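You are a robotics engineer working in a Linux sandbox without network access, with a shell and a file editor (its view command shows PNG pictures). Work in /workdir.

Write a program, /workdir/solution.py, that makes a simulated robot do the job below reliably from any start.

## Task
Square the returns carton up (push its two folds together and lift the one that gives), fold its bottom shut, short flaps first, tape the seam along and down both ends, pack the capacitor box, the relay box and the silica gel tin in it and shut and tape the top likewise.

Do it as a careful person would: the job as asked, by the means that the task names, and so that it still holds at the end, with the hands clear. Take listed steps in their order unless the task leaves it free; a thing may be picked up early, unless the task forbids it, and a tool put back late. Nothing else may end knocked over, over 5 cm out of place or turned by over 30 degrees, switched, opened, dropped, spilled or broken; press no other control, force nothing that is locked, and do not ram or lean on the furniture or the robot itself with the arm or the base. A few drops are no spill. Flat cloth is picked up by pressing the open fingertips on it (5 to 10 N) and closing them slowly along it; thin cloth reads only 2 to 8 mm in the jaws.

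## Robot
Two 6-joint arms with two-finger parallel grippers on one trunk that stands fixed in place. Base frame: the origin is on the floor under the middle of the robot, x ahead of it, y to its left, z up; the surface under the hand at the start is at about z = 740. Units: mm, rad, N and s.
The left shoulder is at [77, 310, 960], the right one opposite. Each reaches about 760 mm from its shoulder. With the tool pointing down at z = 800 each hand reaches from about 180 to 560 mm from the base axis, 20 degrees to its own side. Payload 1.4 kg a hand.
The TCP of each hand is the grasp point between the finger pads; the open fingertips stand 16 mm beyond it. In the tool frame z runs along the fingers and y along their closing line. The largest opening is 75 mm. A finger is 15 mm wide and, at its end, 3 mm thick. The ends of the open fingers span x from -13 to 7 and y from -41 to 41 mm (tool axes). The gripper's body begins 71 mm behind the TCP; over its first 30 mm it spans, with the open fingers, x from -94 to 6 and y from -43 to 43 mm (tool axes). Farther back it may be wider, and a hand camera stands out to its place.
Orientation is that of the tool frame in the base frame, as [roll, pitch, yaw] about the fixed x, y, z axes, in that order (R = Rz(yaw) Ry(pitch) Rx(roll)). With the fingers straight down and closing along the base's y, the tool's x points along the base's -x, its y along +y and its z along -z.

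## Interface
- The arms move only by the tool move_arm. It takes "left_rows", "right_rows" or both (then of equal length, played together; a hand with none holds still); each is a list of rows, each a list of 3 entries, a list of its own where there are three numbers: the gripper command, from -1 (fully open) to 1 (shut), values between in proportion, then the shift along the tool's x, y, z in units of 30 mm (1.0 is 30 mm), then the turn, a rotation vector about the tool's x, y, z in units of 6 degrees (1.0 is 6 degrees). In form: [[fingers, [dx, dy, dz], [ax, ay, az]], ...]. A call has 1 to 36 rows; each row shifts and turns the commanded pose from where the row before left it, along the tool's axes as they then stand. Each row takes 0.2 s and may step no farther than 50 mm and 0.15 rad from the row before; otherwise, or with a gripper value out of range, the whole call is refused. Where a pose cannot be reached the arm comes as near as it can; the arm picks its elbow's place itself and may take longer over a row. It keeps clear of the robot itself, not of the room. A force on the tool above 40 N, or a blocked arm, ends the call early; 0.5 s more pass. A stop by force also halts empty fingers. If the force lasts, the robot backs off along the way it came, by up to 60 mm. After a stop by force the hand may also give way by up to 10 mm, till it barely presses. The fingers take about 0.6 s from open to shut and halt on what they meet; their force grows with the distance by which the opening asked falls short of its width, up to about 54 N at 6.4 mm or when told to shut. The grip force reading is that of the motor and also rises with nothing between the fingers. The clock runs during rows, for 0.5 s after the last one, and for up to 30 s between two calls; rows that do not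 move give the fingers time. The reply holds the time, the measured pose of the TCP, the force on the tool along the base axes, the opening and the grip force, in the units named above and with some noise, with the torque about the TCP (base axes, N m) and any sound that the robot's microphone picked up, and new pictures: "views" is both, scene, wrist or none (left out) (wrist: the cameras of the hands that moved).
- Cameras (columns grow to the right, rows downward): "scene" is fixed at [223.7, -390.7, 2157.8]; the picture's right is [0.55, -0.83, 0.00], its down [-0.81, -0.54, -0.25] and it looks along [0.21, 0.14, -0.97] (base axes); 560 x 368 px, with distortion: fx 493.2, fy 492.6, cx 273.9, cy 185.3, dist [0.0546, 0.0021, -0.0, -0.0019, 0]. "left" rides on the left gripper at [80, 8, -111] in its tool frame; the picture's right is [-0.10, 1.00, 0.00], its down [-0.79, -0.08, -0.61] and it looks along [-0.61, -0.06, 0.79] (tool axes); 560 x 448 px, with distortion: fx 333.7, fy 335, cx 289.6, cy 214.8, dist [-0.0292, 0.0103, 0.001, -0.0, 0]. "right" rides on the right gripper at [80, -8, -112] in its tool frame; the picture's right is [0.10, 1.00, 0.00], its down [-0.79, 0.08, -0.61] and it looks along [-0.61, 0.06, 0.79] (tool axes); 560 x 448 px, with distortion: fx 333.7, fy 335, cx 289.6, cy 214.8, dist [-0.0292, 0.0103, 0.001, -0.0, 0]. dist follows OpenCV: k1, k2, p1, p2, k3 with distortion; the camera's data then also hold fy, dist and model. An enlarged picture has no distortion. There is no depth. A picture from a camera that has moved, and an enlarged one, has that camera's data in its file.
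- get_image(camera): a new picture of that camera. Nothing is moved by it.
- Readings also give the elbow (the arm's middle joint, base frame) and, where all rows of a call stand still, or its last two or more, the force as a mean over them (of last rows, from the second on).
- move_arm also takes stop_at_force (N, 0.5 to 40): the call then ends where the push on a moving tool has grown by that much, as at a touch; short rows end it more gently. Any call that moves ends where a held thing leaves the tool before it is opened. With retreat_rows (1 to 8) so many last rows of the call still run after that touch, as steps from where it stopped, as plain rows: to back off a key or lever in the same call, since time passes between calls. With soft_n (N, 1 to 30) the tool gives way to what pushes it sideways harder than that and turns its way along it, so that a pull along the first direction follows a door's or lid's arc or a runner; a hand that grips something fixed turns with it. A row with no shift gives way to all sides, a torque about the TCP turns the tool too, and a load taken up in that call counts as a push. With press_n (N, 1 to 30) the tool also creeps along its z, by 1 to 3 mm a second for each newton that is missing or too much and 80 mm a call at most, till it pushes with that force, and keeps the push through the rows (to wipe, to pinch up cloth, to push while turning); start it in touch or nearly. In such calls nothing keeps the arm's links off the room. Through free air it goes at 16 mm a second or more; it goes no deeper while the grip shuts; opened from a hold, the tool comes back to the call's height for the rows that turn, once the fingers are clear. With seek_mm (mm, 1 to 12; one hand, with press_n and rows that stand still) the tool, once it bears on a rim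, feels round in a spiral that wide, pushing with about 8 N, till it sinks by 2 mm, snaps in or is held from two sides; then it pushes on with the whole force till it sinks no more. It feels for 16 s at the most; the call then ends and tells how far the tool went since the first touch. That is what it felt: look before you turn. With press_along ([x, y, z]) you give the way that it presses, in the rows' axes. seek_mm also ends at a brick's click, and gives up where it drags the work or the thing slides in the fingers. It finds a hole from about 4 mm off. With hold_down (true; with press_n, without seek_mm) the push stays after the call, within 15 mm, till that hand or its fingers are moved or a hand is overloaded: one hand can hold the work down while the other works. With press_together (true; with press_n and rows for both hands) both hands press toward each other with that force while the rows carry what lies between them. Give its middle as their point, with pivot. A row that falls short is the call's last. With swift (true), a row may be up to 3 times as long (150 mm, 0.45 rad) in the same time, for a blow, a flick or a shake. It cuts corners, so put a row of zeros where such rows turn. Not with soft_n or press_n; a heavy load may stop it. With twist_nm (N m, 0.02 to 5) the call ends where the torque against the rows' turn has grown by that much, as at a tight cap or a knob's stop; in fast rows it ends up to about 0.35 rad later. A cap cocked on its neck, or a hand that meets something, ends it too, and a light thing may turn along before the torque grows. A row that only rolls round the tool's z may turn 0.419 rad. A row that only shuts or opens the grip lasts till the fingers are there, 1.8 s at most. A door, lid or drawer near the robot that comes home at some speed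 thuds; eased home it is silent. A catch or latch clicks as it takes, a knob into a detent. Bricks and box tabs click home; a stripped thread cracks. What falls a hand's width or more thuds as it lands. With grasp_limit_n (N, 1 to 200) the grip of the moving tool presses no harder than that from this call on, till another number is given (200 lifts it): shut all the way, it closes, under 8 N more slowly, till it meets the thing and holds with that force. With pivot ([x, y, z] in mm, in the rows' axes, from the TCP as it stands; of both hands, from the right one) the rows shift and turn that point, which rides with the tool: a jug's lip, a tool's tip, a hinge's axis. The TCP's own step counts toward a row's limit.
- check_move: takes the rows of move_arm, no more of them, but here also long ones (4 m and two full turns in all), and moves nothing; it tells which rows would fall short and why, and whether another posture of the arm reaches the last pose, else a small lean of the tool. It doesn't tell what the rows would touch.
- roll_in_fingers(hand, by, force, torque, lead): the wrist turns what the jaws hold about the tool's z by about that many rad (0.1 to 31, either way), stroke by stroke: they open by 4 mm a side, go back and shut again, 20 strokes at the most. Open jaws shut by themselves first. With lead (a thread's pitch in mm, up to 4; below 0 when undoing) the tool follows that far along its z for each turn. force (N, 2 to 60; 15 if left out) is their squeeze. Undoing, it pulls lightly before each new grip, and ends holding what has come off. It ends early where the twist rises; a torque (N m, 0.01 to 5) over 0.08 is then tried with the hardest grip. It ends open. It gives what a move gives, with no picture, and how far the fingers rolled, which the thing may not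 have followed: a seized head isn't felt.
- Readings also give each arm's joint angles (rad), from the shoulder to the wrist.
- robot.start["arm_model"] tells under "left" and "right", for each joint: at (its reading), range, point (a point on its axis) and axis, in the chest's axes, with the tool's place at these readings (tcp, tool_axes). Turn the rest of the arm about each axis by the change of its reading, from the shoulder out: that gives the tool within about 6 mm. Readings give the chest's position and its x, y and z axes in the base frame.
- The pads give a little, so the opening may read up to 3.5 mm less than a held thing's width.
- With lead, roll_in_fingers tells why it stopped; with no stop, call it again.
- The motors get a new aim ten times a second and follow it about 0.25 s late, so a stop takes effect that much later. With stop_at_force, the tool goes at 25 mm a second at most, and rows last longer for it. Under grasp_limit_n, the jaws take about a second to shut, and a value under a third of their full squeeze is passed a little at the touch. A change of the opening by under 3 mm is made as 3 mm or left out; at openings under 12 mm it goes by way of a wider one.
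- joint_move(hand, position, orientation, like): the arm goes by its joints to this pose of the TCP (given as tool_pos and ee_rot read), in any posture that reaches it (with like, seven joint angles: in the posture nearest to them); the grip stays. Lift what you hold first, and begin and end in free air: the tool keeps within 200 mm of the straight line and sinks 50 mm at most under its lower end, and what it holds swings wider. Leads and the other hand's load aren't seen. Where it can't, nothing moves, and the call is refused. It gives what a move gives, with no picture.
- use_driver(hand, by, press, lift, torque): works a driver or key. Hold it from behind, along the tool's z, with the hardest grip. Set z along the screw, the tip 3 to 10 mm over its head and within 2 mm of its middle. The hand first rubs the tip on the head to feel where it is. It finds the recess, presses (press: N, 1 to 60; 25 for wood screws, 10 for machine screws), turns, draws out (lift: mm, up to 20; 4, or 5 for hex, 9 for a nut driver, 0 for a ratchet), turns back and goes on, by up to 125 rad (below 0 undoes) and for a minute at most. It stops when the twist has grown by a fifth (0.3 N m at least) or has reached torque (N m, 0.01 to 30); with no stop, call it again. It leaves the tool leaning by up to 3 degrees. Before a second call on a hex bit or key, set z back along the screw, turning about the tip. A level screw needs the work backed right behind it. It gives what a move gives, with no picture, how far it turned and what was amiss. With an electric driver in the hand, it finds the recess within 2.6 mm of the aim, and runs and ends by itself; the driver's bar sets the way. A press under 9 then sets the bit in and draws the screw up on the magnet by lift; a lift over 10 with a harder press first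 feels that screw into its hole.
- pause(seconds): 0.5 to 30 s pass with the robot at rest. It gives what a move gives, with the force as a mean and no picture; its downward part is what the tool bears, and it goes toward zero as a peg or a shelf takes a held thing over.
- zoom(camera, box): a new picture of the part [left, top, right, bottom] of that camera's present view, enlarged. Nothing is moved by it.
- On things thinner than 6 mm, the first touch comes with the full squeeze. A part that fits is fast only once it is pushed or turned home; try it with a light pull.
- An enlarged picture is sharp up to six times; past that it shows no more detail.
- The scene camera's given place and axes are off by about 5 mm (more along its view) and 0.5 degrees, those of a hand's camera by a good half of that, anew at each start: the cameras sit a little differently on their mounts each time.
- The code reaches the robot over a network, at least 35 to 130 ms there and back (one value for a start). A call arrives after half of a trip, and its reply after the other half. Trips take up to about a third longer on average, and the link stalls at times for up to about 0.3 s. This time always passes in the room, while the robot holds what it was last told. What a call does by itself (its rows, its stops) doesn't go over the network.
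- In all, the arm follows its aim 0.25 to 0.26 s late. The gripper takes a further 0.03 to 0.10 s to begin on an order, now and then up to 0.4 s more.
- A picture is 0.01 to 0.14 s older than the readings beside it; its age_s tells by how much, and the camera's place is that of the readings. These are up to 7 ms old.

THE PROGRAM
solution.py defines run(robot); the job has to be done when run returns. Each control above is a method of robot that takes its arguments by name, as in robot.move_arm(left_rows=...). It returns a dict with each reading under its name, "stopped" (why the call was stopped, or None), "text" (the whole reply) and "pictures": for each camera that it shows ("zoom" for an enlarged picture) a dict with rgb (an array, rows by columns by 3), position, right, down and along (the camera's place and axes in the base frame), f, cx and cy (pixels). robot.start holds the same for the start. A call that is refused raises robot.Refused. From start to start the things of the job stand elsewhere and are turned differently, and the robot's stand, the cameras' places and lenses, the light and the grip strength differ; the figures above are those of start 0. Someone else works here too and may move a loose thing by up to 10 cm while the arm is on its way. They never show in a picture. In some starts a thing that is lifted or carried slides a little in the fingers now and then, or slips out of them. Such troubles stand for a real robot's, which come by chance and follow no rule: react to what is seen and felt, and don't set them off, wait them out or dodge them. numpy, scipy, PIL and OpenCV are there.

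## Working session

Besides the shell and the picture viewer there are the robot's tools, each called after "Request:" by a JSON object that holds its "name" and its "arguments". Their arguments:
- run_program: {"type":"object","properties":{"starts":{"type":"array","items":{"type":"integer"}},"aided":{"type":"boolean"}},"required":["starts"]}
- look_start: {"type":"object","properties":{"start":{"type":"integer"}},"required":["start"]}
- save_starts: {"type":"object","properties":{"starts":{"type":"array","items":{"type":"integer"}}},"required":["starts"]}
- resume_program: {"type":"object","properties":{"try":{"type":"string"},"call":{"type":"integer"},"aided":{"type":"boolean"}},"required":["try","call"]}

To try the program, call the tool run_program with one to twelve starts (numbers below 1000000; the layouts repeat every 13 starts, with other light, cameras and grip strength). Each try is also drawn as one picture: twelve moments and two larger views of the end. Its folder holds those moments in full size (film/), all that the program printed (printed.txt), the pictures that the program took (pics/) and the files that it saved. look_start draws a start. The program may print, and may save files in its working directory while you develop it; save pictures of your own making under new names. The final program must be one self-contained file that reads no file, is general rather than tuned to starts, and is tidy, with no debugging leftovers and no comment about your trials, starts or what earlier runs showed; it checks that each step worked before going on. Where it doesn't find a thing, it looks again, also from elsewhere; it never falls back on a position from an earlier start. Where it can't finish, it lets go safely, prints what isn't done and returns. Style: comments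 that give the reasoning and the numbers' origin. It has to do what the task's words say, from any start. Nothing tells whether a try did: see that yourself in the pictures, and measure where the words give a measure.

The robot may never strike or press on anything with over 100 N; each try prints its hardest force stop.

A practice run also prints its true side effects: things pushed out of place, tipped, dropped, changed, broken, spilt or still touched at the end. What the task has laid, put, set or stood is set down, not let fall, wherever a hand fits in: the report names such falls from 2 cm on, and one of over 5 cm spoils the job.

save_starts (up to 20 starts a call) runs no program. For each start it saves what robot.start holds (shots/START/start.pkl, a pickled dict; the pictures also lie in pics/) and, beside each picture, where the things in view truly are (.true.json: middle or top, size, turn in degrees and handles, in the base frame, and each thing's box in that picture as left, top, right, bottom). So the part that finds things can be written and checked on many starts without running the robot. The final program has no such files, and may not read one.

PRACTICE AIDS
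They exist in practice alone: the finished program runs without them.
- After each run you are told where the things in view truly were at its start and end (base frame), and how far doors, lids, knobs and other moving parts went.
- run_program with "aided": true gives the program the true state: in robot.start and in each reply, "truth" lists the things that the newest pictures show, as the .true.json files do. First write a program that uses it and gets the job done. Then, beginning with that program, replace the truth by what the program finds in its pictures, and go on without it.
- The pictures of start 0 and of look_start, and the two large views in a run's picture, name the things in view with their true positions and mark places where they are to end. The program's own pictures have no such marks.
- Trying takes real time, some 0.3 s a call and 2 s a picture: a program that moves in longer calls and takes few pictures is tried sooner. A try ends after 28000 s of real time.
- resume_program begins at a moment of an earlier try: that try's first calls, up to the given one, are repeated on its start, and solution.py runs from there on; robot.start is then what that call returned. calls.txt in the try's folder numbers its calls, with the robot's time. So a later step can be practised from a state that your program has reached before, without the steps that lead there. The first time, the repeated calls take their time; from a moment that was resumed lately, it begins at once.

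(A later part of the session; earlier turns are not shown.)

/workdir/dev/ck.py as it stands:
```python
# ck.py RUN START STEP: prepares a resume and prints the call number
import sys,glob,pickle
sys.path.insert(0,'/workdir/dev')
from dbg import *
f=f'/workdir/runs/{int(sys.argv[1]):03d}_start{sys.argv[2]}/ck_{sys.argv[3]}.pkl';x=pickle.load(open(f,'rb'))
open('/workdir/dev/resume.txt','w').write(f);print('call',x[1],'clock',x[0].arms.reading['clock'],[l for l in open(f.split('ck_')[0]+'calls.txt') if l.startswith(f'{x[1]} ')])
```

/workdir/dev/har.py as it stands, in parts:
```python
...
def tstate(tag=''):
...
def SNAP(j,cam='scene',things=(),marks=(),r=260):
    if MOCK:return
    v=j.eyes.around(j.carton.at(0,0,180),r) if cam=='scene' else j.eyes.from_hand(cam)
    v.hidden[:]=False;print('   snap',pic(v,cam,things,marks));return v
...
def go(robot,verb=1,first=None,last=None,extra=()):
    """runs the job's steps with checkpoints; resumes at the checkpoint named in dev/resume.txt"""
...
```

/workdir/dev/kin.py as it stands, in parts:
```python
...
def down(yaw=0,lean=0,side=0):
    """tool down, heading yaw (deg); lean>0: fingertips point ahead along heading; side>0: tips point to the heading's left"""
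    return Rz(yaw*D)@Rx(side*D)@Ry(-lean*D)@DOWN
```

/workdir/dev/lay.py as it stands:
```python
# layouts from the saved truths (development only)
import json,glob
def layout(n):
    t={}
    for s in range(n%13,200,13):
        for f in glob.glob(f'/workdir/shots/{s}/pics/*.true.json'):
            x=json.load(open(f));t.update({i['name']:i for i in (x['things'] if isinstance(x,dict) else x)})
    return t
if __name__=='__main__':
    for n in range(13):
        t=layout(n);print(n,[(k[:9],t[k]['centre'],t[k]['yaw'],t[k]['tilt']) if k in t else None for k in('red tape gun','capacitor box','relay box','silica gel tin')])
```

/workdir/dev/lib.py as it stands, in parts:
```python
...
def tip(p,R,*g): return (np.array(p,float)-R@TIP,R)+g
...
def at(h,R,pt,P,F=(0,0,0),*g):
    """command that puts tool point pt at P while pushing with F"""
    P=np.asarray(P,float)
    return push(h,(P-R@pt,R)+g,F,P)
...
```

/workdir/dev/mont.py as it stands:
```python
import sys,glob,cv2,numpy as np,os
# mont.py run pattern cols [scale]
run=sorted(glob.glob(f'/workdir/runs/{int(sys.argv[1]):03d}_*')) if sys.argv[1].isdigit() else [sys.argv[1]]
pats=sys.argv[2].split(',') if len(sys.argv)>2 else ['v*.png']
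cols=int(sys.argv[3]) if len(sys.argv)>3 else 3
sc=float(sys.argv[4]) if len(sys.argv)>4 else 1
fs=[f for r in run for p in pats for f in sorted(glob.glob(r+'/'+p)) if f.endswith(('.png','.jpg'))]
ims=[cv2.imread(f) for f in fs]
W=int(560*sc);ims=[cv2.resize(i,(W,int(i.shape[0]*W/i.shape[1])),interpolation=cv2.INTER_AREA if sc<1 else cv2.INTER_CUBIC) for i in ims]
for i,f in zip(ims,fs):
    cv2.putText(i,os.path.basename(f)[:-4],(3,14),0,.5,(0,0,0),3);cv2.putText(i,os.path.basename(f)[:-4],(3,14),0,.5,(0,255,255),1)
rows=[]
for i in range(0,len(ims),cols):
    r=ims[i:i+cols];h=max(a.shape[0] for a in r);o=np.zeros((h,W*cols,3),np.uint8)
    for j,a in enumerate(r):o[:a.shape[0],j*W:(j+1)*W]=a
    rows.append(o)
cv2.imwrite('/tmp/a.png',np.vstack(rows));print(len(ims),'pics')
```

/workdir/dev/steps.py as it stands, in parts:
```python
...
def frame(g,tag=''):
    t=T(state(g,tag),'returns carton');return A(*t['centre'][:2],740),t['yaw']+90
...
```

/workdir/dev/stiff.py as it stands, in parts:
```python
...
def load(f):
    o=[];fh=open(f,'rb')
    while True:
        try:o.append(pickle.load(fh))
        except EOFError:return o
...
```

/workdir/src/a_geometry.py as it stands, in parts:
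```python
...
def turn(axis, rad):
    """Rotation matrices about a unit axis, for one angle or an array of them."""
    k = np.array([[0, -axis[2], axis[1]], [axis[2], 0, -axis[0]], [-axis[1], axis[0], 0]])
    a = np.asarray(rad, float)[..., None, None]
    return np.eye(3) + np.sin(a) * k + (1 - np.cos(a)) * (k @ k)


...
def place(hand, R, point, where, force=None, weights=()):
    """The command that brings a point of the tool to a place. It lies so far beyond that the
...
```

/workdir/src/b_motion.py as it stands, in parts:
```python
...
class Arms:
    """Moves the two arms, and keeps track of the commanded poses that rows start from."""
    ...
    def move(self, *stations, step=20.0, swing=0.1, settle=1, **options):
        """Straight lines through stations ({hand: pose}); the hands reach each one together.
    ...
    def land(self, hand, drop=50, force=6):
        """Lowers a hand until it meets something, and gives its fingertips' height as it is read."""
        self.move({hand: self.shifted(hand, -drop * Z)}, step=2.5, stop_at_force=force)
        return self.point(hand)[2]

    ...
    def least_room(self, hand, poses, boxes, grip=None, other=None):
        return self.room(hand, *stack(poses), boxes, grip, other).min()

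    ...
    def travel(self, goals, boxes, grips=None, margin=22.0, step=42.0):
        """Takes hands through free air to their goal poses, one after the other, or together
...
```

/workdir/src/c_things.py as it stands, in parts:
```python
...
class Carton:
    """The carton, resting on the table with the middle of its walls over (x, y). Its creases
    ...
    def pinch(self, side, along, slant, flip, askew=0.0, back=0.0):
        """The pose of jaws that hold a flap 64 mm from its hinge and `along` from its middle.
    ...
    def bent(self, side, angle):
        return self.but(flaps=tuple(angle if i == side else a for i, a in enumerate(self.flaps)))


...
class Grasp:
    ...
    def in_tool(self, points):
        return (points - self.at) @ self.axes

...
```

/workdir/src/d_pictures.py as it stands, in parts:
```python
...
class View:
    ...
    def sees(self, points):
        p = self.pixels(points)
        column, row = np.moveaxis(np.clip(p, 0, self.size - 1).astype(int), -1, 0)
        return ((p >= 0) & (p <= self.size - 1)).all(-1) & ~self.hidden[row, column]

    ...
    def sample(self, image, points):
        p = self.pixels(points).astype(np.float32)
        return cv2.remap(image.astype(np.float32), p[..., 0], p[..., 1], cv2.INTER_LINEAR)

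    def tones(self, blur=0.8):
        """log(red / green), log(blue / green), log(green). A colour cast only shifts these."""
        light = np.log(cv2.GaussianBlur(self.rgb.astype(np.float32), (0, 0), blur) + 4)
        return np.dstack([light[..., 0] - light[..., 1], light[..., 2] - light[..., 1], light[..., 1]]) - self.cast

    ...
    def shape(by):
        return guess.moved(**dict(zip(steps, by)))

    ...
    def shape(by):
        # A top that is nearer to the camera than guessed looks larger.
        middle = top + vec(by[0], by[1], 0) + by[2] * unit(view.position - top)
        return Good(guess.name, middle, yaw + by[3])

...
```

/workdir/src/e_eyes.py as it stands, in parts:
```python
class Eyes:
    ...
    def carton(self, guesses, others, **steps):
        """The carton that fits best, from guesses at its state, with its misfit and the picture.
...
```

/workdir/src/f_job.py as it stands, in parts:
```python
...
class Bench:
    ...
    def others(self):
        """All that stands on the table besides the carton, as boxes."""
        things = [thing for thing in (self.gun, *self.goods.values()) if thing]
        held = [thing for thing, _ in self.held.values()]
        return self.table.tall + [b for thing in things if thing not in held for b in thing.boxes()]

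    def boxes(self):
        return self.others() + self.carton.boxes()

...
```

```bash
cd /workdir; python3 dev/ck.py 71 51 4; cat > solution.py <<'E'
import sys; sys.path.insert(0,'/workdir/dev')
from har import *
import har
_m=Arms.move
def split(s,*st,**k):
    if len(st)==14:
        for i,x in enumerate(st[:9]):
            r=_m(s,x,**k);tstate()
            if i in(0,2,4,6):SNAP(J[0],r=200)
        raise KeyError
    return _m(s,*st,**k)
Arms.move=split
def run(robot):
    go(robot,last=4)
E
```

```text
call 62 clock 140.1 ['62 140.9 s check_move\n']
```

Request:
{"name": "resume_program", "arguments": {"try": "071_start51", "call": 62, "aided": true}}

```text
start 51: the program ran to its end; ended at 160 s after 25 calls; force stops 0; side effects: w carton right bottom is still touched; w carton left bottom is still touched; w carton front bottom is still touched; picture: runs/072_start51/film.png
truly, at the start (base frame, mm): returns carton middle [480.0, -142.0, 742.0], turned -91.0 degrees; capacitor box middle [714.0, 235.0, 765.0], turned -141.0 degrees; returns carton inside top [435.0, -142.0, 828.0], turned -91.0 degrees; relay box middle [562.0, 145.0, 766.0], turned -66.0 degrees; silica gel tin middle [528.0, 26.0, 768.0], turned 131.0 degrees; returns carton left bottom flap middle [390.0, -106.0, 749.0], turned to 0.0 degrees (shut 90.0, open 0.0); returns carton front bottom flap middle [386.0, -141.0, 742.0], turned to 0.0 degrees (shut 90.0, open 0.0); returns carton back bottom flap middle [384.0, -311.0, 752.0], turned to 0.0 degrees (shut 90.0, open 0.0); returns carton left wall middle [480.0, -107.0, 749.0], turned to 2.0 degrees (shut 90.0, open 0.0); returns carton back wall middle [478.0, -312.0, 752.0], turned to 178.0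 degrees (shut 90.0, open 0.0); returns carton left top flap middle [570.0, -108.0, 749.0], turned to 0.0 degrees (shut 90.0, open 0.0); returns carton front top flap middle [573.0, -143.0, 742.0], turned to 0.0 degrees (shut 90.0, open 0.0); returns carton back top flap middle [571.0, -313.0, 752.0], turned to 0.0 degrees (shut 90.0, open 0.0)
truly, at the end (base frame, mm): returns carton middle [391.0, -154.0, 876.0], turned -45.0 degrees; capacitor box middle [714.0, 235.0, 765.0], turned -141.0 degrees; relay box middle [562.0, 146.0, 766.0], turned -67.0 degrees; silica gel tin middle [531.0, 36.0, 770.0], turned 136.0 degrees; returns carton left bottom flap middle [378.0, -117.0, 964.0], turned to 20.6 degrees (shut 90.0, open 0.0); returns carton right bottom flap middle [553.0, -273.0, 968.0], turned to 4.6 degrees (shut 90.0, open 0.0); returns carton front bottom flap middle [378.0, -167.0, 967.0], turned to -19.7 degrees (shut 90.0, open 0.0); returns carton back bottom flap middle [548.0, -220.0, 973.0], turned to -3.4 degrees (shut 90.0, open 0.0); returns carton left wall middle [386.0, -100.0, 878.0], turned to 21.2 degrees (shut 90.0, open 0.0); returns carton right wall middle [555.0, -273.0, 878.0], turned to 21.2 degrees (shut 90.0, open 0.0); returns carton back wall middle [549.0, -219.0, 879.0], turned to 158.8 degrees (shut 90.0, open 0.0); returns carton right top flap middle [557.0, -271.0, 788.0], turned to -0.0 degrees (shut 90.0, open 0.0); returns carton left top flap middle [389.0, -97.0, 788.0], turned to -0.1 degrees (shut 90.0, open 0.0); returns carton front top flap middle [392.0, -153.0, 783.0], turned to -3.1 degrees (shut 90.0, open 0.0); returns board middle [560.0, 145.0, 744.0], turned -67.0 degrees; red tape gun middle [537.0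, -572.0, 769.0], turned -4.0 degrees
truly, parts that move: returns carton left bottom flap turns from 90 (shut) to 0 (open) degrees: 0 at the start, -2.2 to 21.7 on the way, 20.6 at the end; returns carton front bottom flap turns from 90 (shut) to 0 (open) degrees: 0 at the start, -19.7 to 0.7 on the way, -19.7 at the end; returns carton back bottom flap turns from 90 (shut) to 0 (open) degrees: 0 at the start, -12.3 to 13.5 on the way, -3.4 at the end; returns carton left wall turns from 90 (shut) to 0 (open) degrees: 2 at the start, 2 to 124.7 on the way, 21.2 at the end; returns carton back wall turns from 90 (shut) to 0 (open) degrees: 178 at the start, 55.3 to 178 on the way, 158.8 at the end; returns carton left top flap turns from 90 (shut) to 0 (open) degrees: 0 at the start, -0.1 to 0 on the way, -0.1 at the end; returns carton front top flap turns from 90 (shut) to 0 (open) degrees: 0 at the start, -3.1 to 5.5 on the way, -3.1 at the end; returns carton back top flap turns from 90 (shut) to 0 (open) degrees: 0 at the start, 0 to 1.2 on the way, 0.3 at the end
```

```bash
cd /workdir; cut -c1-150 runs/072_start51/out.txt | head -28; python3 dev/mont.py 72 'v*scene.jpg' 4 0.75
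```

```text
resumed /workdir/runs/071_start51/ck_4.pkl 140.9 140.1
== 4 fold the bottom's short flaps call=62 t=140 real=0 cpu=1
   grip (90, 20, 30) 7.779784303171262
   grip (90, 20, 40) 2.0816059709650947
   fit v016_fit C(460,-184,y14,p90,s91) 0.080
  split:8 t=149 | l [431 -60 992] e=[0 1 3] F=[-2  3  0] | r [ 490 -306  989] e=[ 2 -1  0] F=[ 2 -2  2]
   T  [ 373 -198  876] y15 t90 mid=[ 458. -182.] LW=86
   snap v017_scene
  split:8 t=151 | l [433 -69 991] e=[-1  4  3] F=[-2  4  1] | r [ 489 -297  988] e=[ 3 -3  0] F=[ 1 -3  0]
   T  [ 373 -197  876] y15 t90 mid=[ 458. -181.] LBF=10 LW=86 RBF=9
  split:8 t=152 | l [435 -75 988] e=[-1  7  1] F=[-2  5  0] | r [ 487 -290  985] e=[ 4 -6 -1] F=[ 1 -4  1]
   T  [ 394 -190  876] y25 t90 mid=[ 480. -175.] LBF=14 LW=74 RBF=11
   snap v018_scene
  split:8 t=153 | l [438 -85 986] e=[-1  7  4] F=[-4  6  4] | r [ 487 -280  982] e=[ 6 -6  0] F=[ 2 -4  3]
   T  [ 407 -183  876] y34 t90 mid=[ 493. -176.] FBF=-6 LBF=15 LW=60 RBF=9
  split:8 t=155 | l [441 -94 981] e=[0 8 5] F=[-4  7  5] | r [ 489 -274  977] e=[10 -9  1] F=[ 3 -6  4]
   T  [ 407 -178  876] y36 t90 mid=[ 493. -178.] FBF=-10 LBF=18 LW=53 RBF=8
   snap v019_scene
  split:8 t=156 | l [ 443 -102  975] e=[0 8 6] F=[-5  6  5] | r [ 488 -268  969] e=[ 10 -11   1] F=[ 1 -5  2]
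   T  [ 404 -173  876] y38 t90 mid=[ 490. -181.] FBF=-14 LBF=21 LW=46 RBF=8
  split:8 t=157 | l [ 446 -110  966] e=[1 7 6] F=[-2  5  5] | r [ 487 -262  960] e=[ 11 -12   0] F=[ 1 -5  1]
   T  KBF=-4 [ 402 -166  876] y40 t90 mid=[ 486. -185.] FBF=-17 LBF=22 LW=37 RBF=7
   snap v020_scene
  split:8 t=159 | l [ 448 -118  956] e=[2 5 5] F=[-2  4  2] | r [ 484 -253  951] e=[ 9 -9  0] F=[ 3 -6  5]
   T  [ 393 -158  876] y43 t88 mid=[ 473. -188.] FBF=-17 LBF=20 LW=26 RBF=5
  split:8 t=160 | l [ 450 -125  947] e=[3 1 6] F=[-1  3  5] | r [ 482 -249  943] e=[ 9 -8  3] F=[ 2 -6  8]
   T  [ 391 -154  876] y45 t88 mid=[ 469. -188.] FBF=-20 LBF=21 LW=21 RBF=5
FAILED fold the bottom's short flaps KeyError()
4 pics
```

View /tmp/a.png

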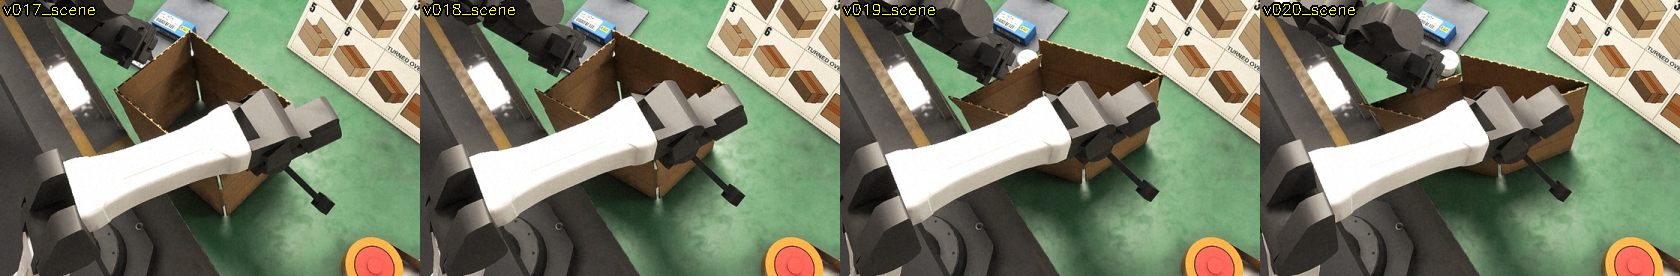

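```bash
cd /workdir; export OMP_NUM_THREADS=1; cat > dev/maps.py <<'E'
# maps.py RUN:START:STEP ... : table maps of checkpoints
import sys,pickle
sys.path.insert(0,'/workdir/dev')
from dbg import *
out=[]
for a in sys.argv[1:]:
    r,s,k=a.split(':');j=pickle.load(open(f'/workdir/runs/{int(r):03d}_start{s}/ck_{k}.pkl','rb'))[0]
    im=np.full(MAP.shape[:2]+(3,),255,np.uint8);im[~j.table.bare]=200;im[j.table.gaps<0]=(60,60,200)
    for p in j.carton.rim():
        i,jj=np.round((p[:2]-MAP[0,0,:2])/CELL).astype(int)
        if 0<=i<im.shape[0]:im[i,jj]=(255,0,0)
    im[(np.abs(MAP[...,0]-455)<3)&(np.abs(MAP[...,1]+185)<30)|(np.abs(MAP[...,0]-455)<30)&(np.abs(MAP[...,1]+185)<3)]=0
    im=np.ascontiguousarray(im[::-1,::-1]);cv2.putText(im,a,(2,12),0,.4,(0,120,0));im[0]=im[:,0]=0;out.append(im)
while len(out)%4:out.append(out[0]*0)
cv2.imwrite('/tmp/a.png',np.vstack([np.hstack(out[i:i+4]) for i in range(0,len(out),4)]))
E
python3 dev/maps.py 71:39:1 71:39:4 71:39:7 71:44:7 71:43:1 71:43:3 71:48:1 71:47:3 71:46:3 71:50:3 71:51:4 71:41:2; cat shots/0/pics/000_scene.true.json | python3 -c "
import json,sys
x=json.load(sys.stdin);x=x['things'] if isinstance(x,dict) else x
print([(t['name'],t.get('size')) for t in x if 'board' in t['name'] or 'leaf' in t['name']])"; grep -h -A8 '"returns board"' shots/*/pics/*.true.json | grep -m1 -A4 size | tr -d '\n '
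```

```text
[('returns board', [160.0, 260.0, 8.0])]
{"time_s":0.0,"things":[{"name":"returnscarton","centre":[520.0,-148.0,742.0],"size":[240.0,101.0,4.0],"yaw":-115.0,"tilt":0,"foot_top_z":[740.0,743.0],"box":[4,230,16,270]},{"name":"capacitorbox","centre":[608.0,157.0,769.0],"size":[110.0,54.0,42.0],"yaw":88.0,"tilt":0,"foot_top_z":[748.0,790.0],"box":[81,257,122,288]},{"name":"returnscartoninside","top":[480.0,-129.0,828.0],"size":[228.0,158.0],"yaw":-115.0},{"name":"relaybox","centre":[476.0,171.0,766.0],"size":[100.0,48.0,36.0],"yaw":-70.0,"tilt":0,"foot_top_z":[748.0,784.0],"box":[57,184,145,244]},{"name":"silicageltin","centre":[333.0,102.0,767.0],"size":[52.0,52.0,47.0],"yaw":-41.0,"tilt":10,"foot_top_z":[738.0,797.0],"box":[-3,95,31,148]},{"name":"returnscartonfrontbottomflap","centre":[435.0,-108.0,742.0],"handles":[[420.0,-58.0,742.0]],"moves":"turns","axis":[0.42,0.91,0.0],"pivot":[474.0,-126.0,742.0],"now":0.0,"shut_open":[90.0,0.0],"box":[-3,189,6,231]},{"name":"returnscartonbackbottomflap","centre":[364.0,-262.0,752.0],"handles":[[316.0,-283.0,752.0]],"moves":"turns","axis":[-0.42,-0.91,0.0],"pivot":[403.0,-280.0,752.0],"now":0.0,"shut_open":[90.0,0.0]},{"name":"returnscartonleftbottomflap","centre":[453.0,-78.0,749.0],"handles":[[410.0,-88.0,750.0]],"moves":"turns","axis":[-0.42,-0.91,0.03],"pivot":[492.0,-96.0,749.0],"now":0.0,"shut_open":[90.0,0.0],"box":[-3,195,5,234]},{"name":"returnscartonbackwall","centre":[449.0,-302.0,752.0],"moves":"turns","axis":[-0.91,0.42,0.0],"pivot":[398.0,-411.0,750.0],"now":178.0,"shut_open":[90.0,0.0]},{"name":"returnscartonleftwall","centre":[535.0,-116.0,749.0],"moves":"turns","axis":[-0.91,0.42,0.0],"pivot":[499.0,-193.0,750.0],"now":2.0,"shut_open":[90.0,0.0],"box":[-3,233,15,271]},{"name":"returnscartonfronttopflap","centre":[605.0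,-187.0,742.0],"handles":[[637.0,-202.0,742.0]],"moves":"turns","axis":[-0.42,-0.91,0.0],"pivot":[566.0,-169.0,742.0],"now":0.0,"shut_open":[90.0,0.0],"box":[13,270,20,297]},{"name":"returnscartonbacktopflap","centre":[534.0,-341.0,752.0],"handles":[[565.0,-356.0,752.0]],"moves":"turns","axis":[0.42,0.91,0.0],"pivot":[495.0,-323.0,752.0],"now":0.0,"shut_open":[90.0,0.0]},{"name":"returnscartonlefttopflap","centre":[617.0,-154.0,749.0],"handles":[[648.0,-168.0,749.0]],"moves":"turns","axis":[0.42,0.91,-0.03],"pivot":[577.0,-135.0,749.0],"now":0.0,"shut_open":[90.0,0.0],"box":[-3,268,18,298]},{"name":"returnsboard","centre":[474.0,170.0,744.0],"size":[160.0,260.0,8.0],"yaw":-70.0,"tilt":0,"foot_top_z":[740.0,748.0],"box":[-3,101,173,257]}]}--{"time_s":0.0,"things":[{"name":"returnscarton","centre":[520.0,-148.0,742.0],"size":[240.0,101.0,4.0],"yaw":-115.0,"tilt":0,"foot_top_z":[740.0,743.0]},{"name":"capacitorbox","centre":[608.0,157.0,769.0],"size":[110.0,54.0,42.0],"yaw":88.0,"tilt":0,"foot_top_z":[748.0,790.0],"box":[465,277,523,324]},{"name":"returnscartoninside","top":[480.0,-129.0,828.0],"size":[228.0,158.0],"yaw":-115.0},{"name":"relaybox","centre":[476.0,171.0,766.0],"size":[100.0,48.0,36.0],"yaw":-70.0,"tilt":0,"foot_top_z":[748.0,784.0],"box":[474,197,580,262]},{"name":"silicageltin","centre":[333.0,102.0,767.0],"size":[52.0,52.0,47.0],"yaw":-41.0,"tilt":10,"foot_top_z":[738.0,797.0],"box":[487,85,570,149]},{"name":"returnscartonfrontbottomflap","centre":[435.0,-108.0,742.0],"handles":[[420.0,-58.0,742.0]],"moves":"turns","axis":[0.42,0.91,0.0],"pivot":[474.0,-126.0,742.0],"now":0.0,"shut_open":[90.0,0.0],"box":[218,104,402,196]},{"name":"returnscartonbackbottomflap","centre":[364.0,-262.0,752.0],"handles":[[316.0,-283.0,752.0]],"moves":"turns","axis":[-0.42,-0.91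,0.0],"pivot":[403.0,-280.0,752.0],"now":0.0,"shut_open":[90.0,0.0],"box":[25,16,275,197]},{"name":"returnscartonleftbottomflap","centre":[453.0,-78.0,749.0],"handles":[[410.0,-88.0,750.0]],"moves":"turns","axis":[-0.42,-0.91,0.03],"pivot":[492.0,-96.0,749.0],"now":0.0,"shut_open":[90.0,0.0],"box":[246,140,400,245]},{"name":"returnscartonbackwall","centre":[449.0,-302.0,752.0],"moves":"turns","axis":[-0.91,0.42,0.0],"pivot":[398.0,-411.0,750.0],"now":178.0,"shut_open":[90.0,0.0],"box":[19,102,247,253]},{"name":"returnscartonleftwall","centre":[535.0,-116.0,749.0],"moves":"turns","axis":[-0.91,0.42,0.0],"pivot":[499.0,-193.0,750.0],"now":2.0,"shut_open":[90.0,0.0],"box":[217,200,361,287]},{"name":"returnscartonfronttopflap","centre":[605.0,-187.0,742.0],"handles":[[637.0,-202.0,742.0]],"moves":"turns","axis":[-0.42,-0.91,0.0],"pivot":[566.0,-169.0,742.0],"now":0.0,"shut_open":[90.0,0.0],"box":[197,252,218,286]},{"name":"returnscartonbacktopflap","centre":[534.0,-341.0,752.0],"handles":[[565.0,-356.0,752.0]],"moves":"turns","axis":[0.42,0.91,0.0],"pivot":[495.0,-323.0,752.0],"now":0.0,"shut_open":[90.0,0.0],"box":[21,183,214,290]},{"name":"returnscartonlefttopflap","centre":[617.0,-154.0,749.0],"handles":[[648.0,-168.0,749.0]],"moves":"turns","axis":[0.42,0.91,-0.03],"pivot":[577.0,-135.0,749.0],"now":0.0,"shut_open":[90.0,0.0],"box":[198,252,323,317]},{"name":"returnsboard","centre":[474.0,170.0,744.0],"size":[160.0,260.0,8.0],"yaw":-70.0,"tilt":0,"foot_top_z":[740.0,748.0],"box":[446,109,582,283]}]}--{"time_s":0.0,"things":[{"name":"returnscarton","centre":[520.0,-148.0,742.0],"size":[240.0,101.0,4.0],"yaw":-115.0,"tilt":0,"foot_top_z":[740.0,743.0]},{"name":"capacitorbox","centre":[608.0,157.0,769.0],"size":[110.0,54.0,42.0],"yaw":88.0,"tilt":0,"foot_top_z":[748.0,790.0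],"box":[174,88,216,126]},{"name":"returnscartoninside","top":[480.0,-129.0,828.0],"size":[228.0,158.0],"yaw":-115.0},{"name":"relaybox","centre":[476.0,171.0,766.0],"size":[100.0,48.0,36.0],"yaw":-70.0,"tilt":0,"foot_top_z":[748.0,784.0],"box":[145,125,184,151]},{"name":"silicageltin","centre":[333.0,102.0,767.0],"size":[52.0,52.0,47.0],"yaw":-41.0,"tilt":10,"foot_top_z":[738.0,797.0],"box":[143,180,165,199]},{"name":"returnscartonfrontbottomflap","centre":[435.0,-108.0,742.0],"handles":[[420.0,-58.0,742.0]],"moves":"turns","axis":[0.42,0.91,0.0],"pivot":[474.0,-126.0,742.0],"now":0.0,"shut_open":[90.0,0.0],"box":[226,207,256,242]},{"name":"returnscartonbackbottomflap","centre":[364.0,-262.0,752.0],"handles":[[316.0,-283.0,752.0]],"moves":"turns","axis":[-0.42,-0.91,0.0],"pivot":[403.0,-280.0,752.0],"now":0.0,"shut_open":[90.0,0.0],"box":[233,209,300,295]},{"name":"returnscartonleftbottomflap","centre":[453.0,-78.0,749.0],"handles":[[410.0,-88.0,750.0]],"moves":"turns","axis":[-0.42,-0.91,0.03],"pivot":[492.0,-96.0,749.0],"now":0.0,"shut_open":[90.0,0.0],"box":[222,161,257,217]},{"name":"returnscartonbackwall","centre":[449.0,-302.0,752.0],"moves":"turns","axis":[-0.91,0.42,0.0],"pivot":[398.0,-411.0,750.0],"now":178.0,"shut_open":[90.0,0.0],"box":[256,190,331,280]},{"name":"returnscartonleftwall","centre":[535.0,-116.0,749.0],"moves":"turns","axis":[-0.91,0.42,0.0],"pivot":[499.0,-193.0,750.0],"now":2.0,"shut_open":[90.0,0.0],"box":[228,145,285,207]},{"name":"returnscartonfronttopflap","centre":[605.0,-187.0,742.0],"handles":[[637.0,-202.0,742.0]],"moves":"turns","axis":[-0.42,-0.91,0.0],"pivot":[566.0,-169.0,742.0],"now":0.0,"shut_open":[90.0,0.0],"box":[280,131,310,191]},{"name":"returnscartonbacktopflap","centre":[534.0,-341.0,752.0],"handles":[[565.0,-356.0,752.0]],"moves":"turns","axis":[0.42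,0.91,0.0],"pivot":[495.0,-323.0,752.0],"now":0.0,"shut_open":[90.0,0.0],"box":[287,176,355,259]},{"name":"returnscartonlefttopflap","centre":[617.0,-154.0,749.0],"handles":[[648.0,-168.0,749.0]],"moves":"turns","axis":[0.42,0.91,-0.03],"pivot":[577.0,-135.0,749.0],"now":0.0,"shut_open":[90.0,0.0],"box":[256,132,309,190]},{"name":"returnsboard","centre":[474.0,170.0,744.0],"size":[160.0,260.0,8.0],"yaw":-70.0,"tilt":0,"foot_top_z":[740.0,748.0],"box":[128,98,200,189]}]}
```

View /tmp/a.png

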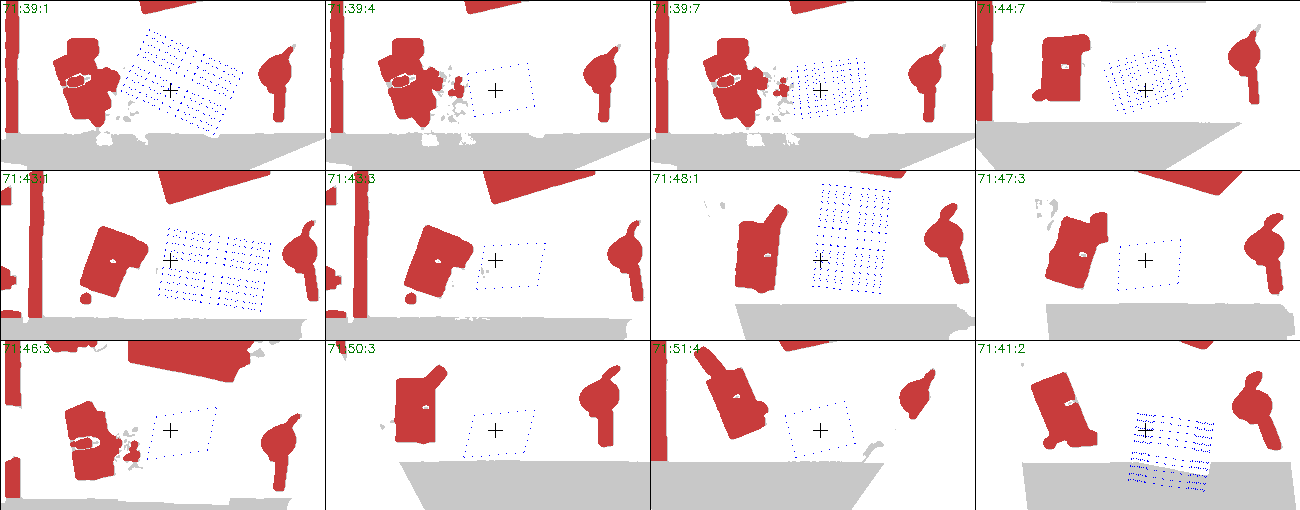

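```bash
cd /workdir; export OMP_NUM_THREADS=1; python3 - <<'E'
import sys,pickle,glob
sys.path.insert(0,'/workdir/dev')
from dbg import *
from lay import layout
ims=[]
for s in (39,46,40,41,43,47,48,50,51,44,49,42):
    f=sorted(glob.glob(f'runs/071_start{s}/pics/*scene*.png'))
    j=pickle.load(open(f'runs/071_start{s}/ck_1.pkl','rb'))[0]
    v=j.eyes.scene;v.cast=j.eyes.cast.astype(np.float32);v.position=v.position+j.eyes.shift
    im=cv2.imread(f[min(2,len(f)-1)])[:,:,::-1]
    if im.shape==v.rgb.shape:v.rgb=np.ascontiguousarray(im)
    t=v.sample(v.tones(1.5),MAP);b=layout(s%13).get('returns board')
    d=(MAP-vec(*b['centre']))@turn(Z,b['yaw']*DEG)
    onb=(np.abs(d[...,0])<70)&(np.abs(d[...,1])<120)&(t[...,2]<-.1)&(t[...,0]>-.2)&(t[...,1]>-.1)
    mat=(t[...,0]<0.05)&(t[...,1]<.05)&(MAP[...,0]>345)&(MAP[...,0]<600)&(MAP[...,1]<330)&(MAP[...,1]>-450)&~((np.abs(d[...,0])<135)&(np.abs(d[...,1])<190))&(t[...,2]>-.7)&v.sees(MAP)
    m=t[mat];w=m[np.argsort(m[:,0])[-len(m)//20:]]
    print(s,'mat',np.median(m,0).round(2).tolist(),'pale',np.median(w,0).round(2).tolist(),'board',np.percentile(t[onb],(15,50),0).round(2).tolist(),'edge',MAP[j.table.edge,0,0])
    if s in(39,46,41):ims.append(im[:,:,::-1])
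cv2.imwrite('/tmp/a.png',np.hstack(ims))
E
```

```text
39 mat [-0.14000000059604645, -0.20000000298023224, -0.03999999910593033] pale [0.019999999552965164, -0.25, -0.07999999821186066] board [[-0.02, -0.02, -0.45], [-0.0, -0.01, -0.2]] edge 284.0
46 mat [-0.27000001072883606, -0.27000001072883606, -0.12999999523162842] pale [-0.019999999552965164, -0.27000001072883606, -0.029999999329447746] board [[-0.02, -0.0, -0.62], [0.01, 0.02, -0.27]] edge 184.0
40 mat [-0.3100000023841858, -0.20999999344348907, -0.07999999821186066] pale [-0.0, -0.2800000011920929, -0.019999999552965164] board [[-0.06, 0.07, -0.83], [-0.05, 0.1, -0.41]] edge 188.0
41 mat [-0.3400000035762787, -0.30000001192092896, -0.1899999976158142] pale [0.009999999776482582, -0.3700000047683716, -0.23999999463558197] board [[-0.03, 0.04, -0.36], [-0.02, 0.05, -0.23]] edge 328.0
43 mat [-0.3199999928474426, -0.2199999988079071, -0.12999999523162842] pale [-0.009999999776482582, -0.23000000417232513, -0.009999999776482582] board [[-0.03, 0.09, -0.55], [-0.02, 0.09, -0.23]] edge 224.0
47 mat [-0.3400000035762787, -0.3499999940395355, -0.20000000298023224] pale [0.009999999776482582, -0.3499999940395355, -0.15000000596046448] board [[0.01, -0.01, -0.47], [0.02, 0.0, -0.25]] edge 284.0
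48 mat [-0.30000001192092896, -0.30000001192092896, -0.17000000178813934] pale [-0.009999999776482582, -0.3700000047683716, -0.30000001192092896] board [[0.01, 0.02, -0.41], [0.02, 0.04, -0.27]] edge 284.0
50 mat [-0.36000001430511475, -0.30000001192092896, -0.3700000047683716] pale [0.009999999776482582, -0.36000001430511475, -0.44999998807907104] board [[-0.01, 0.05, -0.46], [-0.01, 0.06, -0.26]] edge 332.0Traceback (most recent call last):
  File "<stdin>", line 13, in <module>
TypeError: 'NoneType' object is not subscriptable
```

View /tmp/a.png

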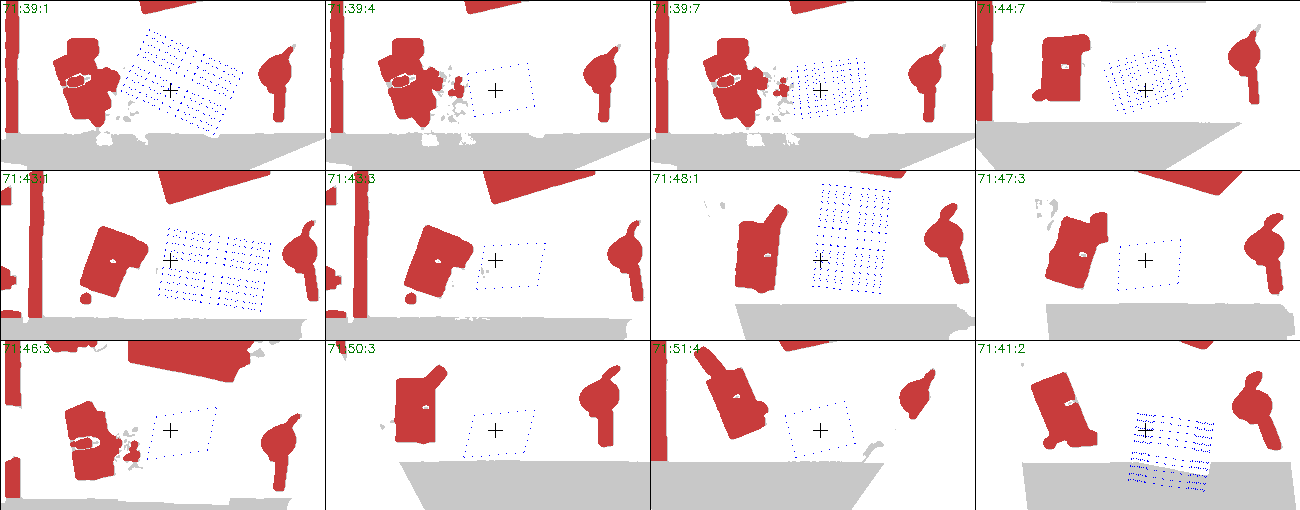

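```bash
cd /workdir; export OMP_NUM_THREADS=1; python3 - <<'E'
import sys,pickle,glob
sys.path.insert(0,'/workdir/dev')
from dbg import *
ims=[]
for s in (39,46,40,41,51,49):
    f=sorted(glob.glob(f'runs/071_start{s}/pics/*scene*.png'))
    j=pickle.load(open(f'runs/071_start{s}/ck_1.pkl','rb'))[0]
    v=j.eyes.scene;v.cast=j.eyes.cast.astype(np.float32);v.position=v.position+j.eyes.shift
    im=cv2.imread(f[min(2,len(f)-1)])[:,:,::-1]
    if im.shape==v.rgb.shape:v.rgb=np.ascontiguousarray(im)
    red,blue,l=np.moveaxis(v.sample(v.tones(1.5),MAP),-1,0)
    bare=(red+blue<-.15)&(red<.04)&(blue<-.03)
    top=v.sample(v.rgb,MAP).astype(np.uint8)[::-1,::-1,::-1]
    m=np.repeat((bare*255).astype(np.uint8)[::-1,::-1,None],3,2)
    ims.append(np.hstack([top,m]))
cv2.imwrite('/tmp/a.png',np.vstack([np.hstack(ims[i:i+2]) for i in (0,2,4)]))
E
```

```text
(no output)
```

View /tmp/a.png

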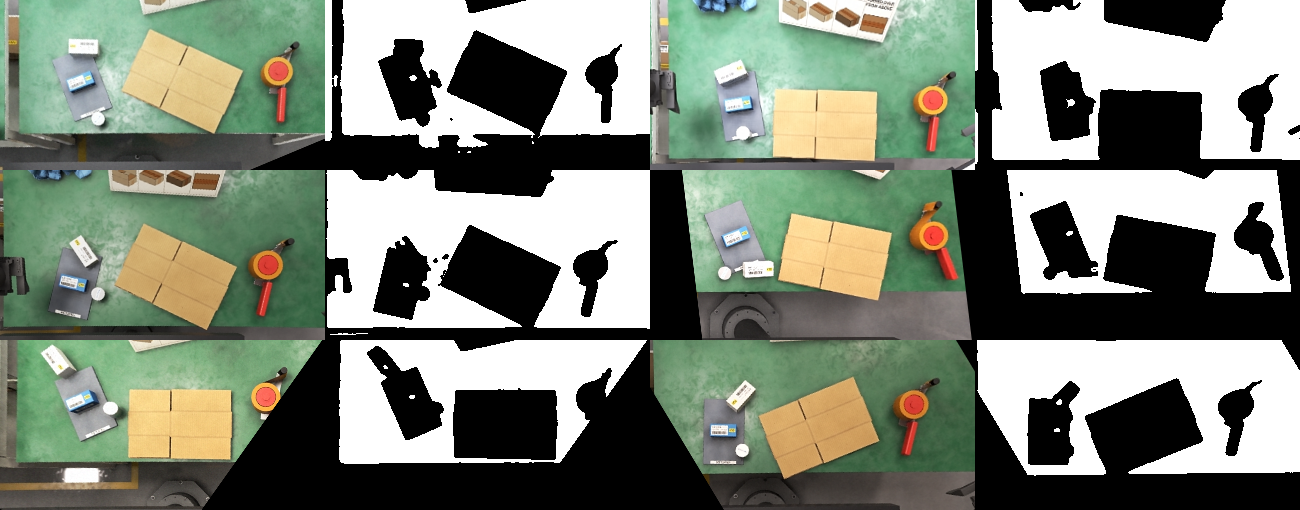

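```bash
cd /workdir; export OMP_NUM_THREADS=1; cat > dev/feas.py <<'E'
import sys,pickle
sys.path.insert(0,'/workdir/dev')
from dbg import *
a=pickle.load(open('/workdir/runs/071_start39/ck_4.pkl','rb'))[0].arms
XS=range(330,511,30);YS=range(-290,-109,30)
def show(fs,yaw,**k):
    print(f'yaw {yaw}  rows x={list(XS)} cols y={list(YS)}');print('    '+''.join(f'{n:<31}' for n in fs))
    for x in XS:print(x,' |'.join(''.join(f'{np.clip(f(Carton(x,y,yaw,**k)),-99,99):4.0f}' for y in YS) for f in fs.values()))
def longf(side):
    s=1 if side==FAR else -1;grip=(103*s,-74*s,-s)
    def f(c):
        c=c.bent(LEFT,88).bent(RIGHT,88)
        return min(a.least_room('left',[c.bent(side,g).pinch(side,*grip,back=b)],c.bent(side,g).boxes(side),0) for g,b in((0,52),(0,0),(40,0),(60,0),(78,0)))
    return f
def astride(c):return a.least_room('left',[tip("left",down(c.yaw-90,44),c.at(-35,0,c.top()+h),-f*Z) for h,f in((85,0),(2,25))],[],-1)
def beside(c):return a.least_room('left',[tip("left",down(c.yaw-90,38,-30),c.at(-75,66,c.top()+h),-f*Z) for h,f in((60,0),(0,17))],[],1)
def roller(c):
    r=TAPING.in_tool(Gun.ROLLER);top=c.at(0,0,c.top())
    P=[place('right',c.frame@turn(Y,-s*DEG)@np.c_[-Z,X,-Y]@TAPING.axes,r,top+c.frame@vec(u,0,h)) for u,h,s in((172,-64,-8),(136,-64,-8),(126,20,-3),(25,12,8),(-112,12,52),(-136,-66,52),(-215,-25,32),(-205,50,22))]
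    return a.least_room('right',P,[],1)
if __name__=='__main__':
    for yaw in (11,25):show(dict(far=longf(FAR),near=longf(NEAR)),yaw)
    for yaw in (39,):
        show(dict(astride=astride,beside=beside,rollerB=roller,rollerT=lambda c:roller(c.but(under=SHUT))),yaw,flaps=SHUT)
E
python3 dev/feas.py
```

```text
yaw 11  rows x=[330, 360, 390, 420, 450, 480, 510] cols y=[-290, -260, -230, -200, -170, -140, -110]
    far                            near                           
330   -9  -9  -9  -9  -9  -9  -9 |  -9  -9  -9  -9  -9  -9  -9
360   -9  -9  -9  -9  -9  -9  -9 |  -9  -9  -9  -9  -9  -9  -9
390   -9  -9  -9  -9  -9  -9  -9 |  -9  -9  -9  -9  -9  -9  -9
420   -9  -9  -9  -9  -9  -9  -9 |  -9  -9  -9  -9  -9  -9  -9
450   -9  -9  -9  -9  -9  -9  -9 |  -9  -9  -9  -9  -9  -9  -9
480   -9  -9  -9  -9  -9  -9  -9 |  -9  -9  -9  -9  -9  -9  -9
510   -9  -9  -9  -9  -9  -9  -9 |  -9  -9  -9  -9  -9  -9  -9
yaw 25  rows x=[330, 360, 390, 420, 450, 480, 510] cols y=[-290, -260, -230, -200, -170, -140, -110]
    far                            near                           
330   -9  -9  -9  -9  -9  -9  -9 |  -9  -9  -9  -9  -9  -9  -9
360   -9  -9  -9  -9  -9  -9  -9 |  -9  -9  -9  -9  -9  -9  -9
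390   -9  -9  -9  -9  -9  -9  -9 |  -9  -9  -9  -9  -9  -9  -9
420   -9  -9  -9  -9  -9  -9  -9 |  -9  -9  -9  -9  -9  -9  -9
450   -9  -9  -9  -9  -9  -9  -9 |  -9  -9  -9  -9  -9  -9  -9
480   -9  -9  -9  -9  -9  -9  -9 |  -9  -9  -9  -9  -9  -9  -9
510   -9  -9  -9  -9  -9  -9  -9 |  -9  -9  -9  -9  -9  -9  -9
yaw 39  rows x=[330, 360, 390, 420, 450, 480, 510] cols y=[-290, -260, -230, -200, -170, -140, -110]
    astride                        beside                         rollerB                        rollerT                        
330   -4   3  15  26  37  48  58 |  22  31  40  49  56  63  68 |   7 -19 -41 -40 -36 -31 -31 |   7 -19 -41 -40 -36 -31 -31
360   -4  -1  10  21  32  42  52 |  13  22  31  39  46  52  58 |  26   3  -6  -5  -5  -4  -4 |  12   3  -6  -5  -5  -4  -4
390   -4  -4   4  15  25  35  45 |   4  13  21  28  35  41  46 |  24  34  27  27  23  23  23 |   8  19  22  22  22  22  22
420   -4  -4  -2   8  18  28  37 |  -4   2  10  18  24  30  34 |  16  27  36  42  47  47  44 |   7  18  22  22  22  22  22
450   -4  -4  -4   1  11  20  29 |  -4  -4  -1   6  12  18  22 |   8  17  25  33  37  41  43 |   9  20  32  35  35  35  35
480   -4  -4  -4  -4   2  11  20 |  -4  -4  -4  -4   0   6  10 |  -2   7  14  21  27  30  32 |  13  23  31  38  44  49  53
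510   -4  -4  -4  -4  -4   2  10 |  -4  -4  -4  -4  -4  -4  -3 | -13  -4   3   9  15  19  21 |   3  11  19  25  31  35  39
```

```bash
cd /workdir; export OMP_NUM_THREADS=1; python3 - <<'E'
import sys
sys.path.insert(0,'/workdir/dev')
from feas import *
def lf(side,angs,slant=74):
    s=1 if side==FAR else -1;grip=(103*s,-slant*s,-s)
    return lambda c:a.least_room('left',[c.bent(side,g).pinch(side,*grip) for g in angs],[],0)
for yaw in (11,22):show(dict(far0=lf(FAR,(0,20)),far84=lf(FAR,(60,82)),near0=lf(NEAR,(0,20)),near84=lf(NEAR,(60,82))),yaw)
def ast(head,lean,u):return lambda c:a.least_room('left',[tip("left",down(c.yaw-90+head,lean),c.at(u,0,c.top()+h),-f*Z) for h,f in((85,0),(2,25))],[],-1)
def bes(head,lean,side):return lambda c:a.least_room('left',[tip("left",down(c.yaw-90+head,lean,side),c.at(-75,66,c.top()+h),-f*Z) for h,f in((60,0),(0,17))],[],1)
show(dict(a55=ast(0,55,-35),a62=ast(0,62,-45),b50=bes(0,50,-30),b50_20=bes(0,52,-15)),39,flaps=SHUT)
E
```

```text
yaw 11  rows x=[330, 360, 390, 420, 450, 480, 510] cols y=[-290, -260, -230, -200, -170, -140, -110]
    far0                           far84                          near0                          near84                         
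330   61  71  80  81  79  72  65 |  31  24  17  10   4  -3  -9 |  69  69  69  69  61  52  45 |  46  40  35  30  26  23  21
360   51  60  69  76  75  69  62 |  35  28  21  15   9   3  -3 |  80  81  82  76  67  58  51 |  52  46  41  37  33  31  29
390   40  49  57  65  71  66  60 |  39  32  26  20  14   8   3 |  72  81  81  82  74  66  59 |  59  53  48  44  41  37  30
420   29  38  46  52  59  63  57 |  43  37  31  25  19  14  10 |  64  74  81  81  79  72  65 |  51  56  51  45  40  33  27
450   18  26  33  40  46  51  54 |  48  42  36  30  25  21  17 |  55  65  74  79  74  68  61 |  39  49  47  42  36  30  24
480    6  14  21  27  33  37  41 |  54  48  42  36  31  27  23 |  45  54  64  72  70  64  58 |  28  36  44  39  34  28  22
510   -6   2   8  14  19  24  27 |  48  54  48  43  38  34  30 |  34  44  52  60  66  61  55 |  16  24  32  36  31  26  20
yaw 22  rows x=[330, 360, 390, 420, 450, 480, 510] cols y=[-290, -260, -230, -200, -170, -140, -110]
    far0                           far84                          near0                          near84                         
330   78  81  82  77  69  61  54 |  34  26  19  12   4  -3 -11 |  57  57  57  57  57  53  45 |  37  30  25  19  14  10   6
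360   69  79  81  82  77  70  63 |  36  29  22  15   8   1  -6 |  65  65  65  65  65  58  50 |  42  36  30  25  20  16  13
390   59  69  78  81  82  79  73 |  39  32  25  18  12   6  -1 |  76  81  81  81  73  64  55 |  47  41  36  31  27  23  20
420   49  58  67  75  81  81  78 |  43  36  29  23  16  11   5 |  69  81  81  82  79  70  62 |  53  48  42  38  34  30  28
450   39  47  56  63  70  75  76 |  47  40  34  27  21  16  11 |  61  72  81  81  82  78  70 |  57  54  49  45  41  38  35
480   28  36  44  51  57  62  67 |  52  45  39  33  27  22  17 |  52  63  73  81  81  82  78 |  46  56  56  52  48  45  43
510   16  24  32  38  44  49  54 |  55  50  44  38  33  28  23 |  43  54  63  73  81  81  82 |  35  44  52  60  55  49  43
yaw 39  rows x=[330, 360, 390, 420, 450, 480, 510] cols y=[-290, -260, -230, -200, -170, -140, -110]
    a55                            a62                            b50                            b50_20                         
330   15  27  39  42  43  44  44 |  16  17  18  19  20  20  21 |  48  58  67  76  78  78  79 |  45  56  66  72  72  72  73
360   11  23  34  46  56  60  60 |  30  39  39  39  39  39  39 |  39  49  58  67  74  81  82 |  38  49  58  68  76  82  82
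390    5  17  29  40  50  60  70 |  24  36  48  59  63  63  62 |  30  40  48  56  64  70  75 |  30  40  50  59  67  74  81
420   -1  11  22  33  43  53  62 |  18  30  41  52  63  72  81 |  21  30  38  46  52  58  63 |  22  32  41  49  57  64  70
450   -4   4  15  25  35  45  54 |  12  23  34  45  55  64  73 |  11  19  27  35  41  47  51 |  13  22  31  39  47  53  59
480   -4  -4   7  17  27  36  44 |   4  16  26  36  46  55  64 |   0   8  16  23  29  34  39 |   3  12  21  28  36  42  48
510   -4  -4  -1   8  18  27  35 |  -3   7  18  28  37  46  54 |  -4  -3   4  11  17  22  26 |  -4   2  10  17  24  30  36
```

```bash
cd /workdir; python3 dev/ck.py 71 51 1; cat > solution.py <<'E'
import sys; sys.path.insert(0,'/workdir/dev')
from har import *
def run(robot):
    go(robot,last=0)
    j=J[0];a=j.arms;c=j.carton
    L=lambda up,f=0:tip('left',down(c.yaw-60,30),c.at(-150,0,10+up),-f*Z)
    a.travel({'left':L(30)},j.boxes(),dict(left=1,right=1));z=a.land('left');a.move({'left':L(z-750,22)},step=5)
    for name,R in (('end',down(0,0)),('back35',down(0,0,35)),('back55',down(0,0,55)),('edge55',down(90,55)),('back55tilt',turn(X,55*DEG)@down(0,20))):
        P=lambda v,up,f=0:tip('right',R,c.at(90,v,10+up),-f*Z)
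        a.travel({'right':P(-40,35)},j.others());z=a.land('right')-750
        a.move({'right':P(-40,z,10)},step=5,settle=3);print(name)
        for v in(-20,0,20,40,10,-20,-40):a.move({'right':P(v,z,10)},step=4,settle=3)
        tstate();a.move({'right':P(-40,45)})
E
python3 dev/mock.py 12 | tail -5
```

```text
call 17 clock 27.0 ['17 27.1 s get_image\n']
mock end GAVE UP find the thingsTraceback (most recent call last):
  File "/workdir/dev/mock.py", line 44, in <module>
    try:m.run(Mock(int(a[0]),*([int(a[1]),float(a[2])] if len(a)>1 else [])))
        ~~~~~^^^^^^^^^^^^^^^^^^^^^^^^^^^^^^^^^^^^^^^^^^^^^^^^^^^^^^^^^^^^^^^^
  File "/workdir/solution.py", line 7, in run
    a.travel({'left':L(30)},j.boxes(),dict(left=1,right=1));z=a.land('left');a.move({'left':L(z-750,22)},step=5)
                            ~~~~~~~^^
  File "/workdir/src/f_job.py", line 36, in boxes
    return self.others() + self.carton.boxes()
           ~~~~~~~~~~~^^
  File "/workdir/src/f_job.py", line 33, in others
    return self.table.tall + [b for thing in things if thing not in held for b in thing.boxes()]
           ^^^^^^^^^^^^^^^
AttributeError: 'NoneType' object has no attribute 'tall'
```

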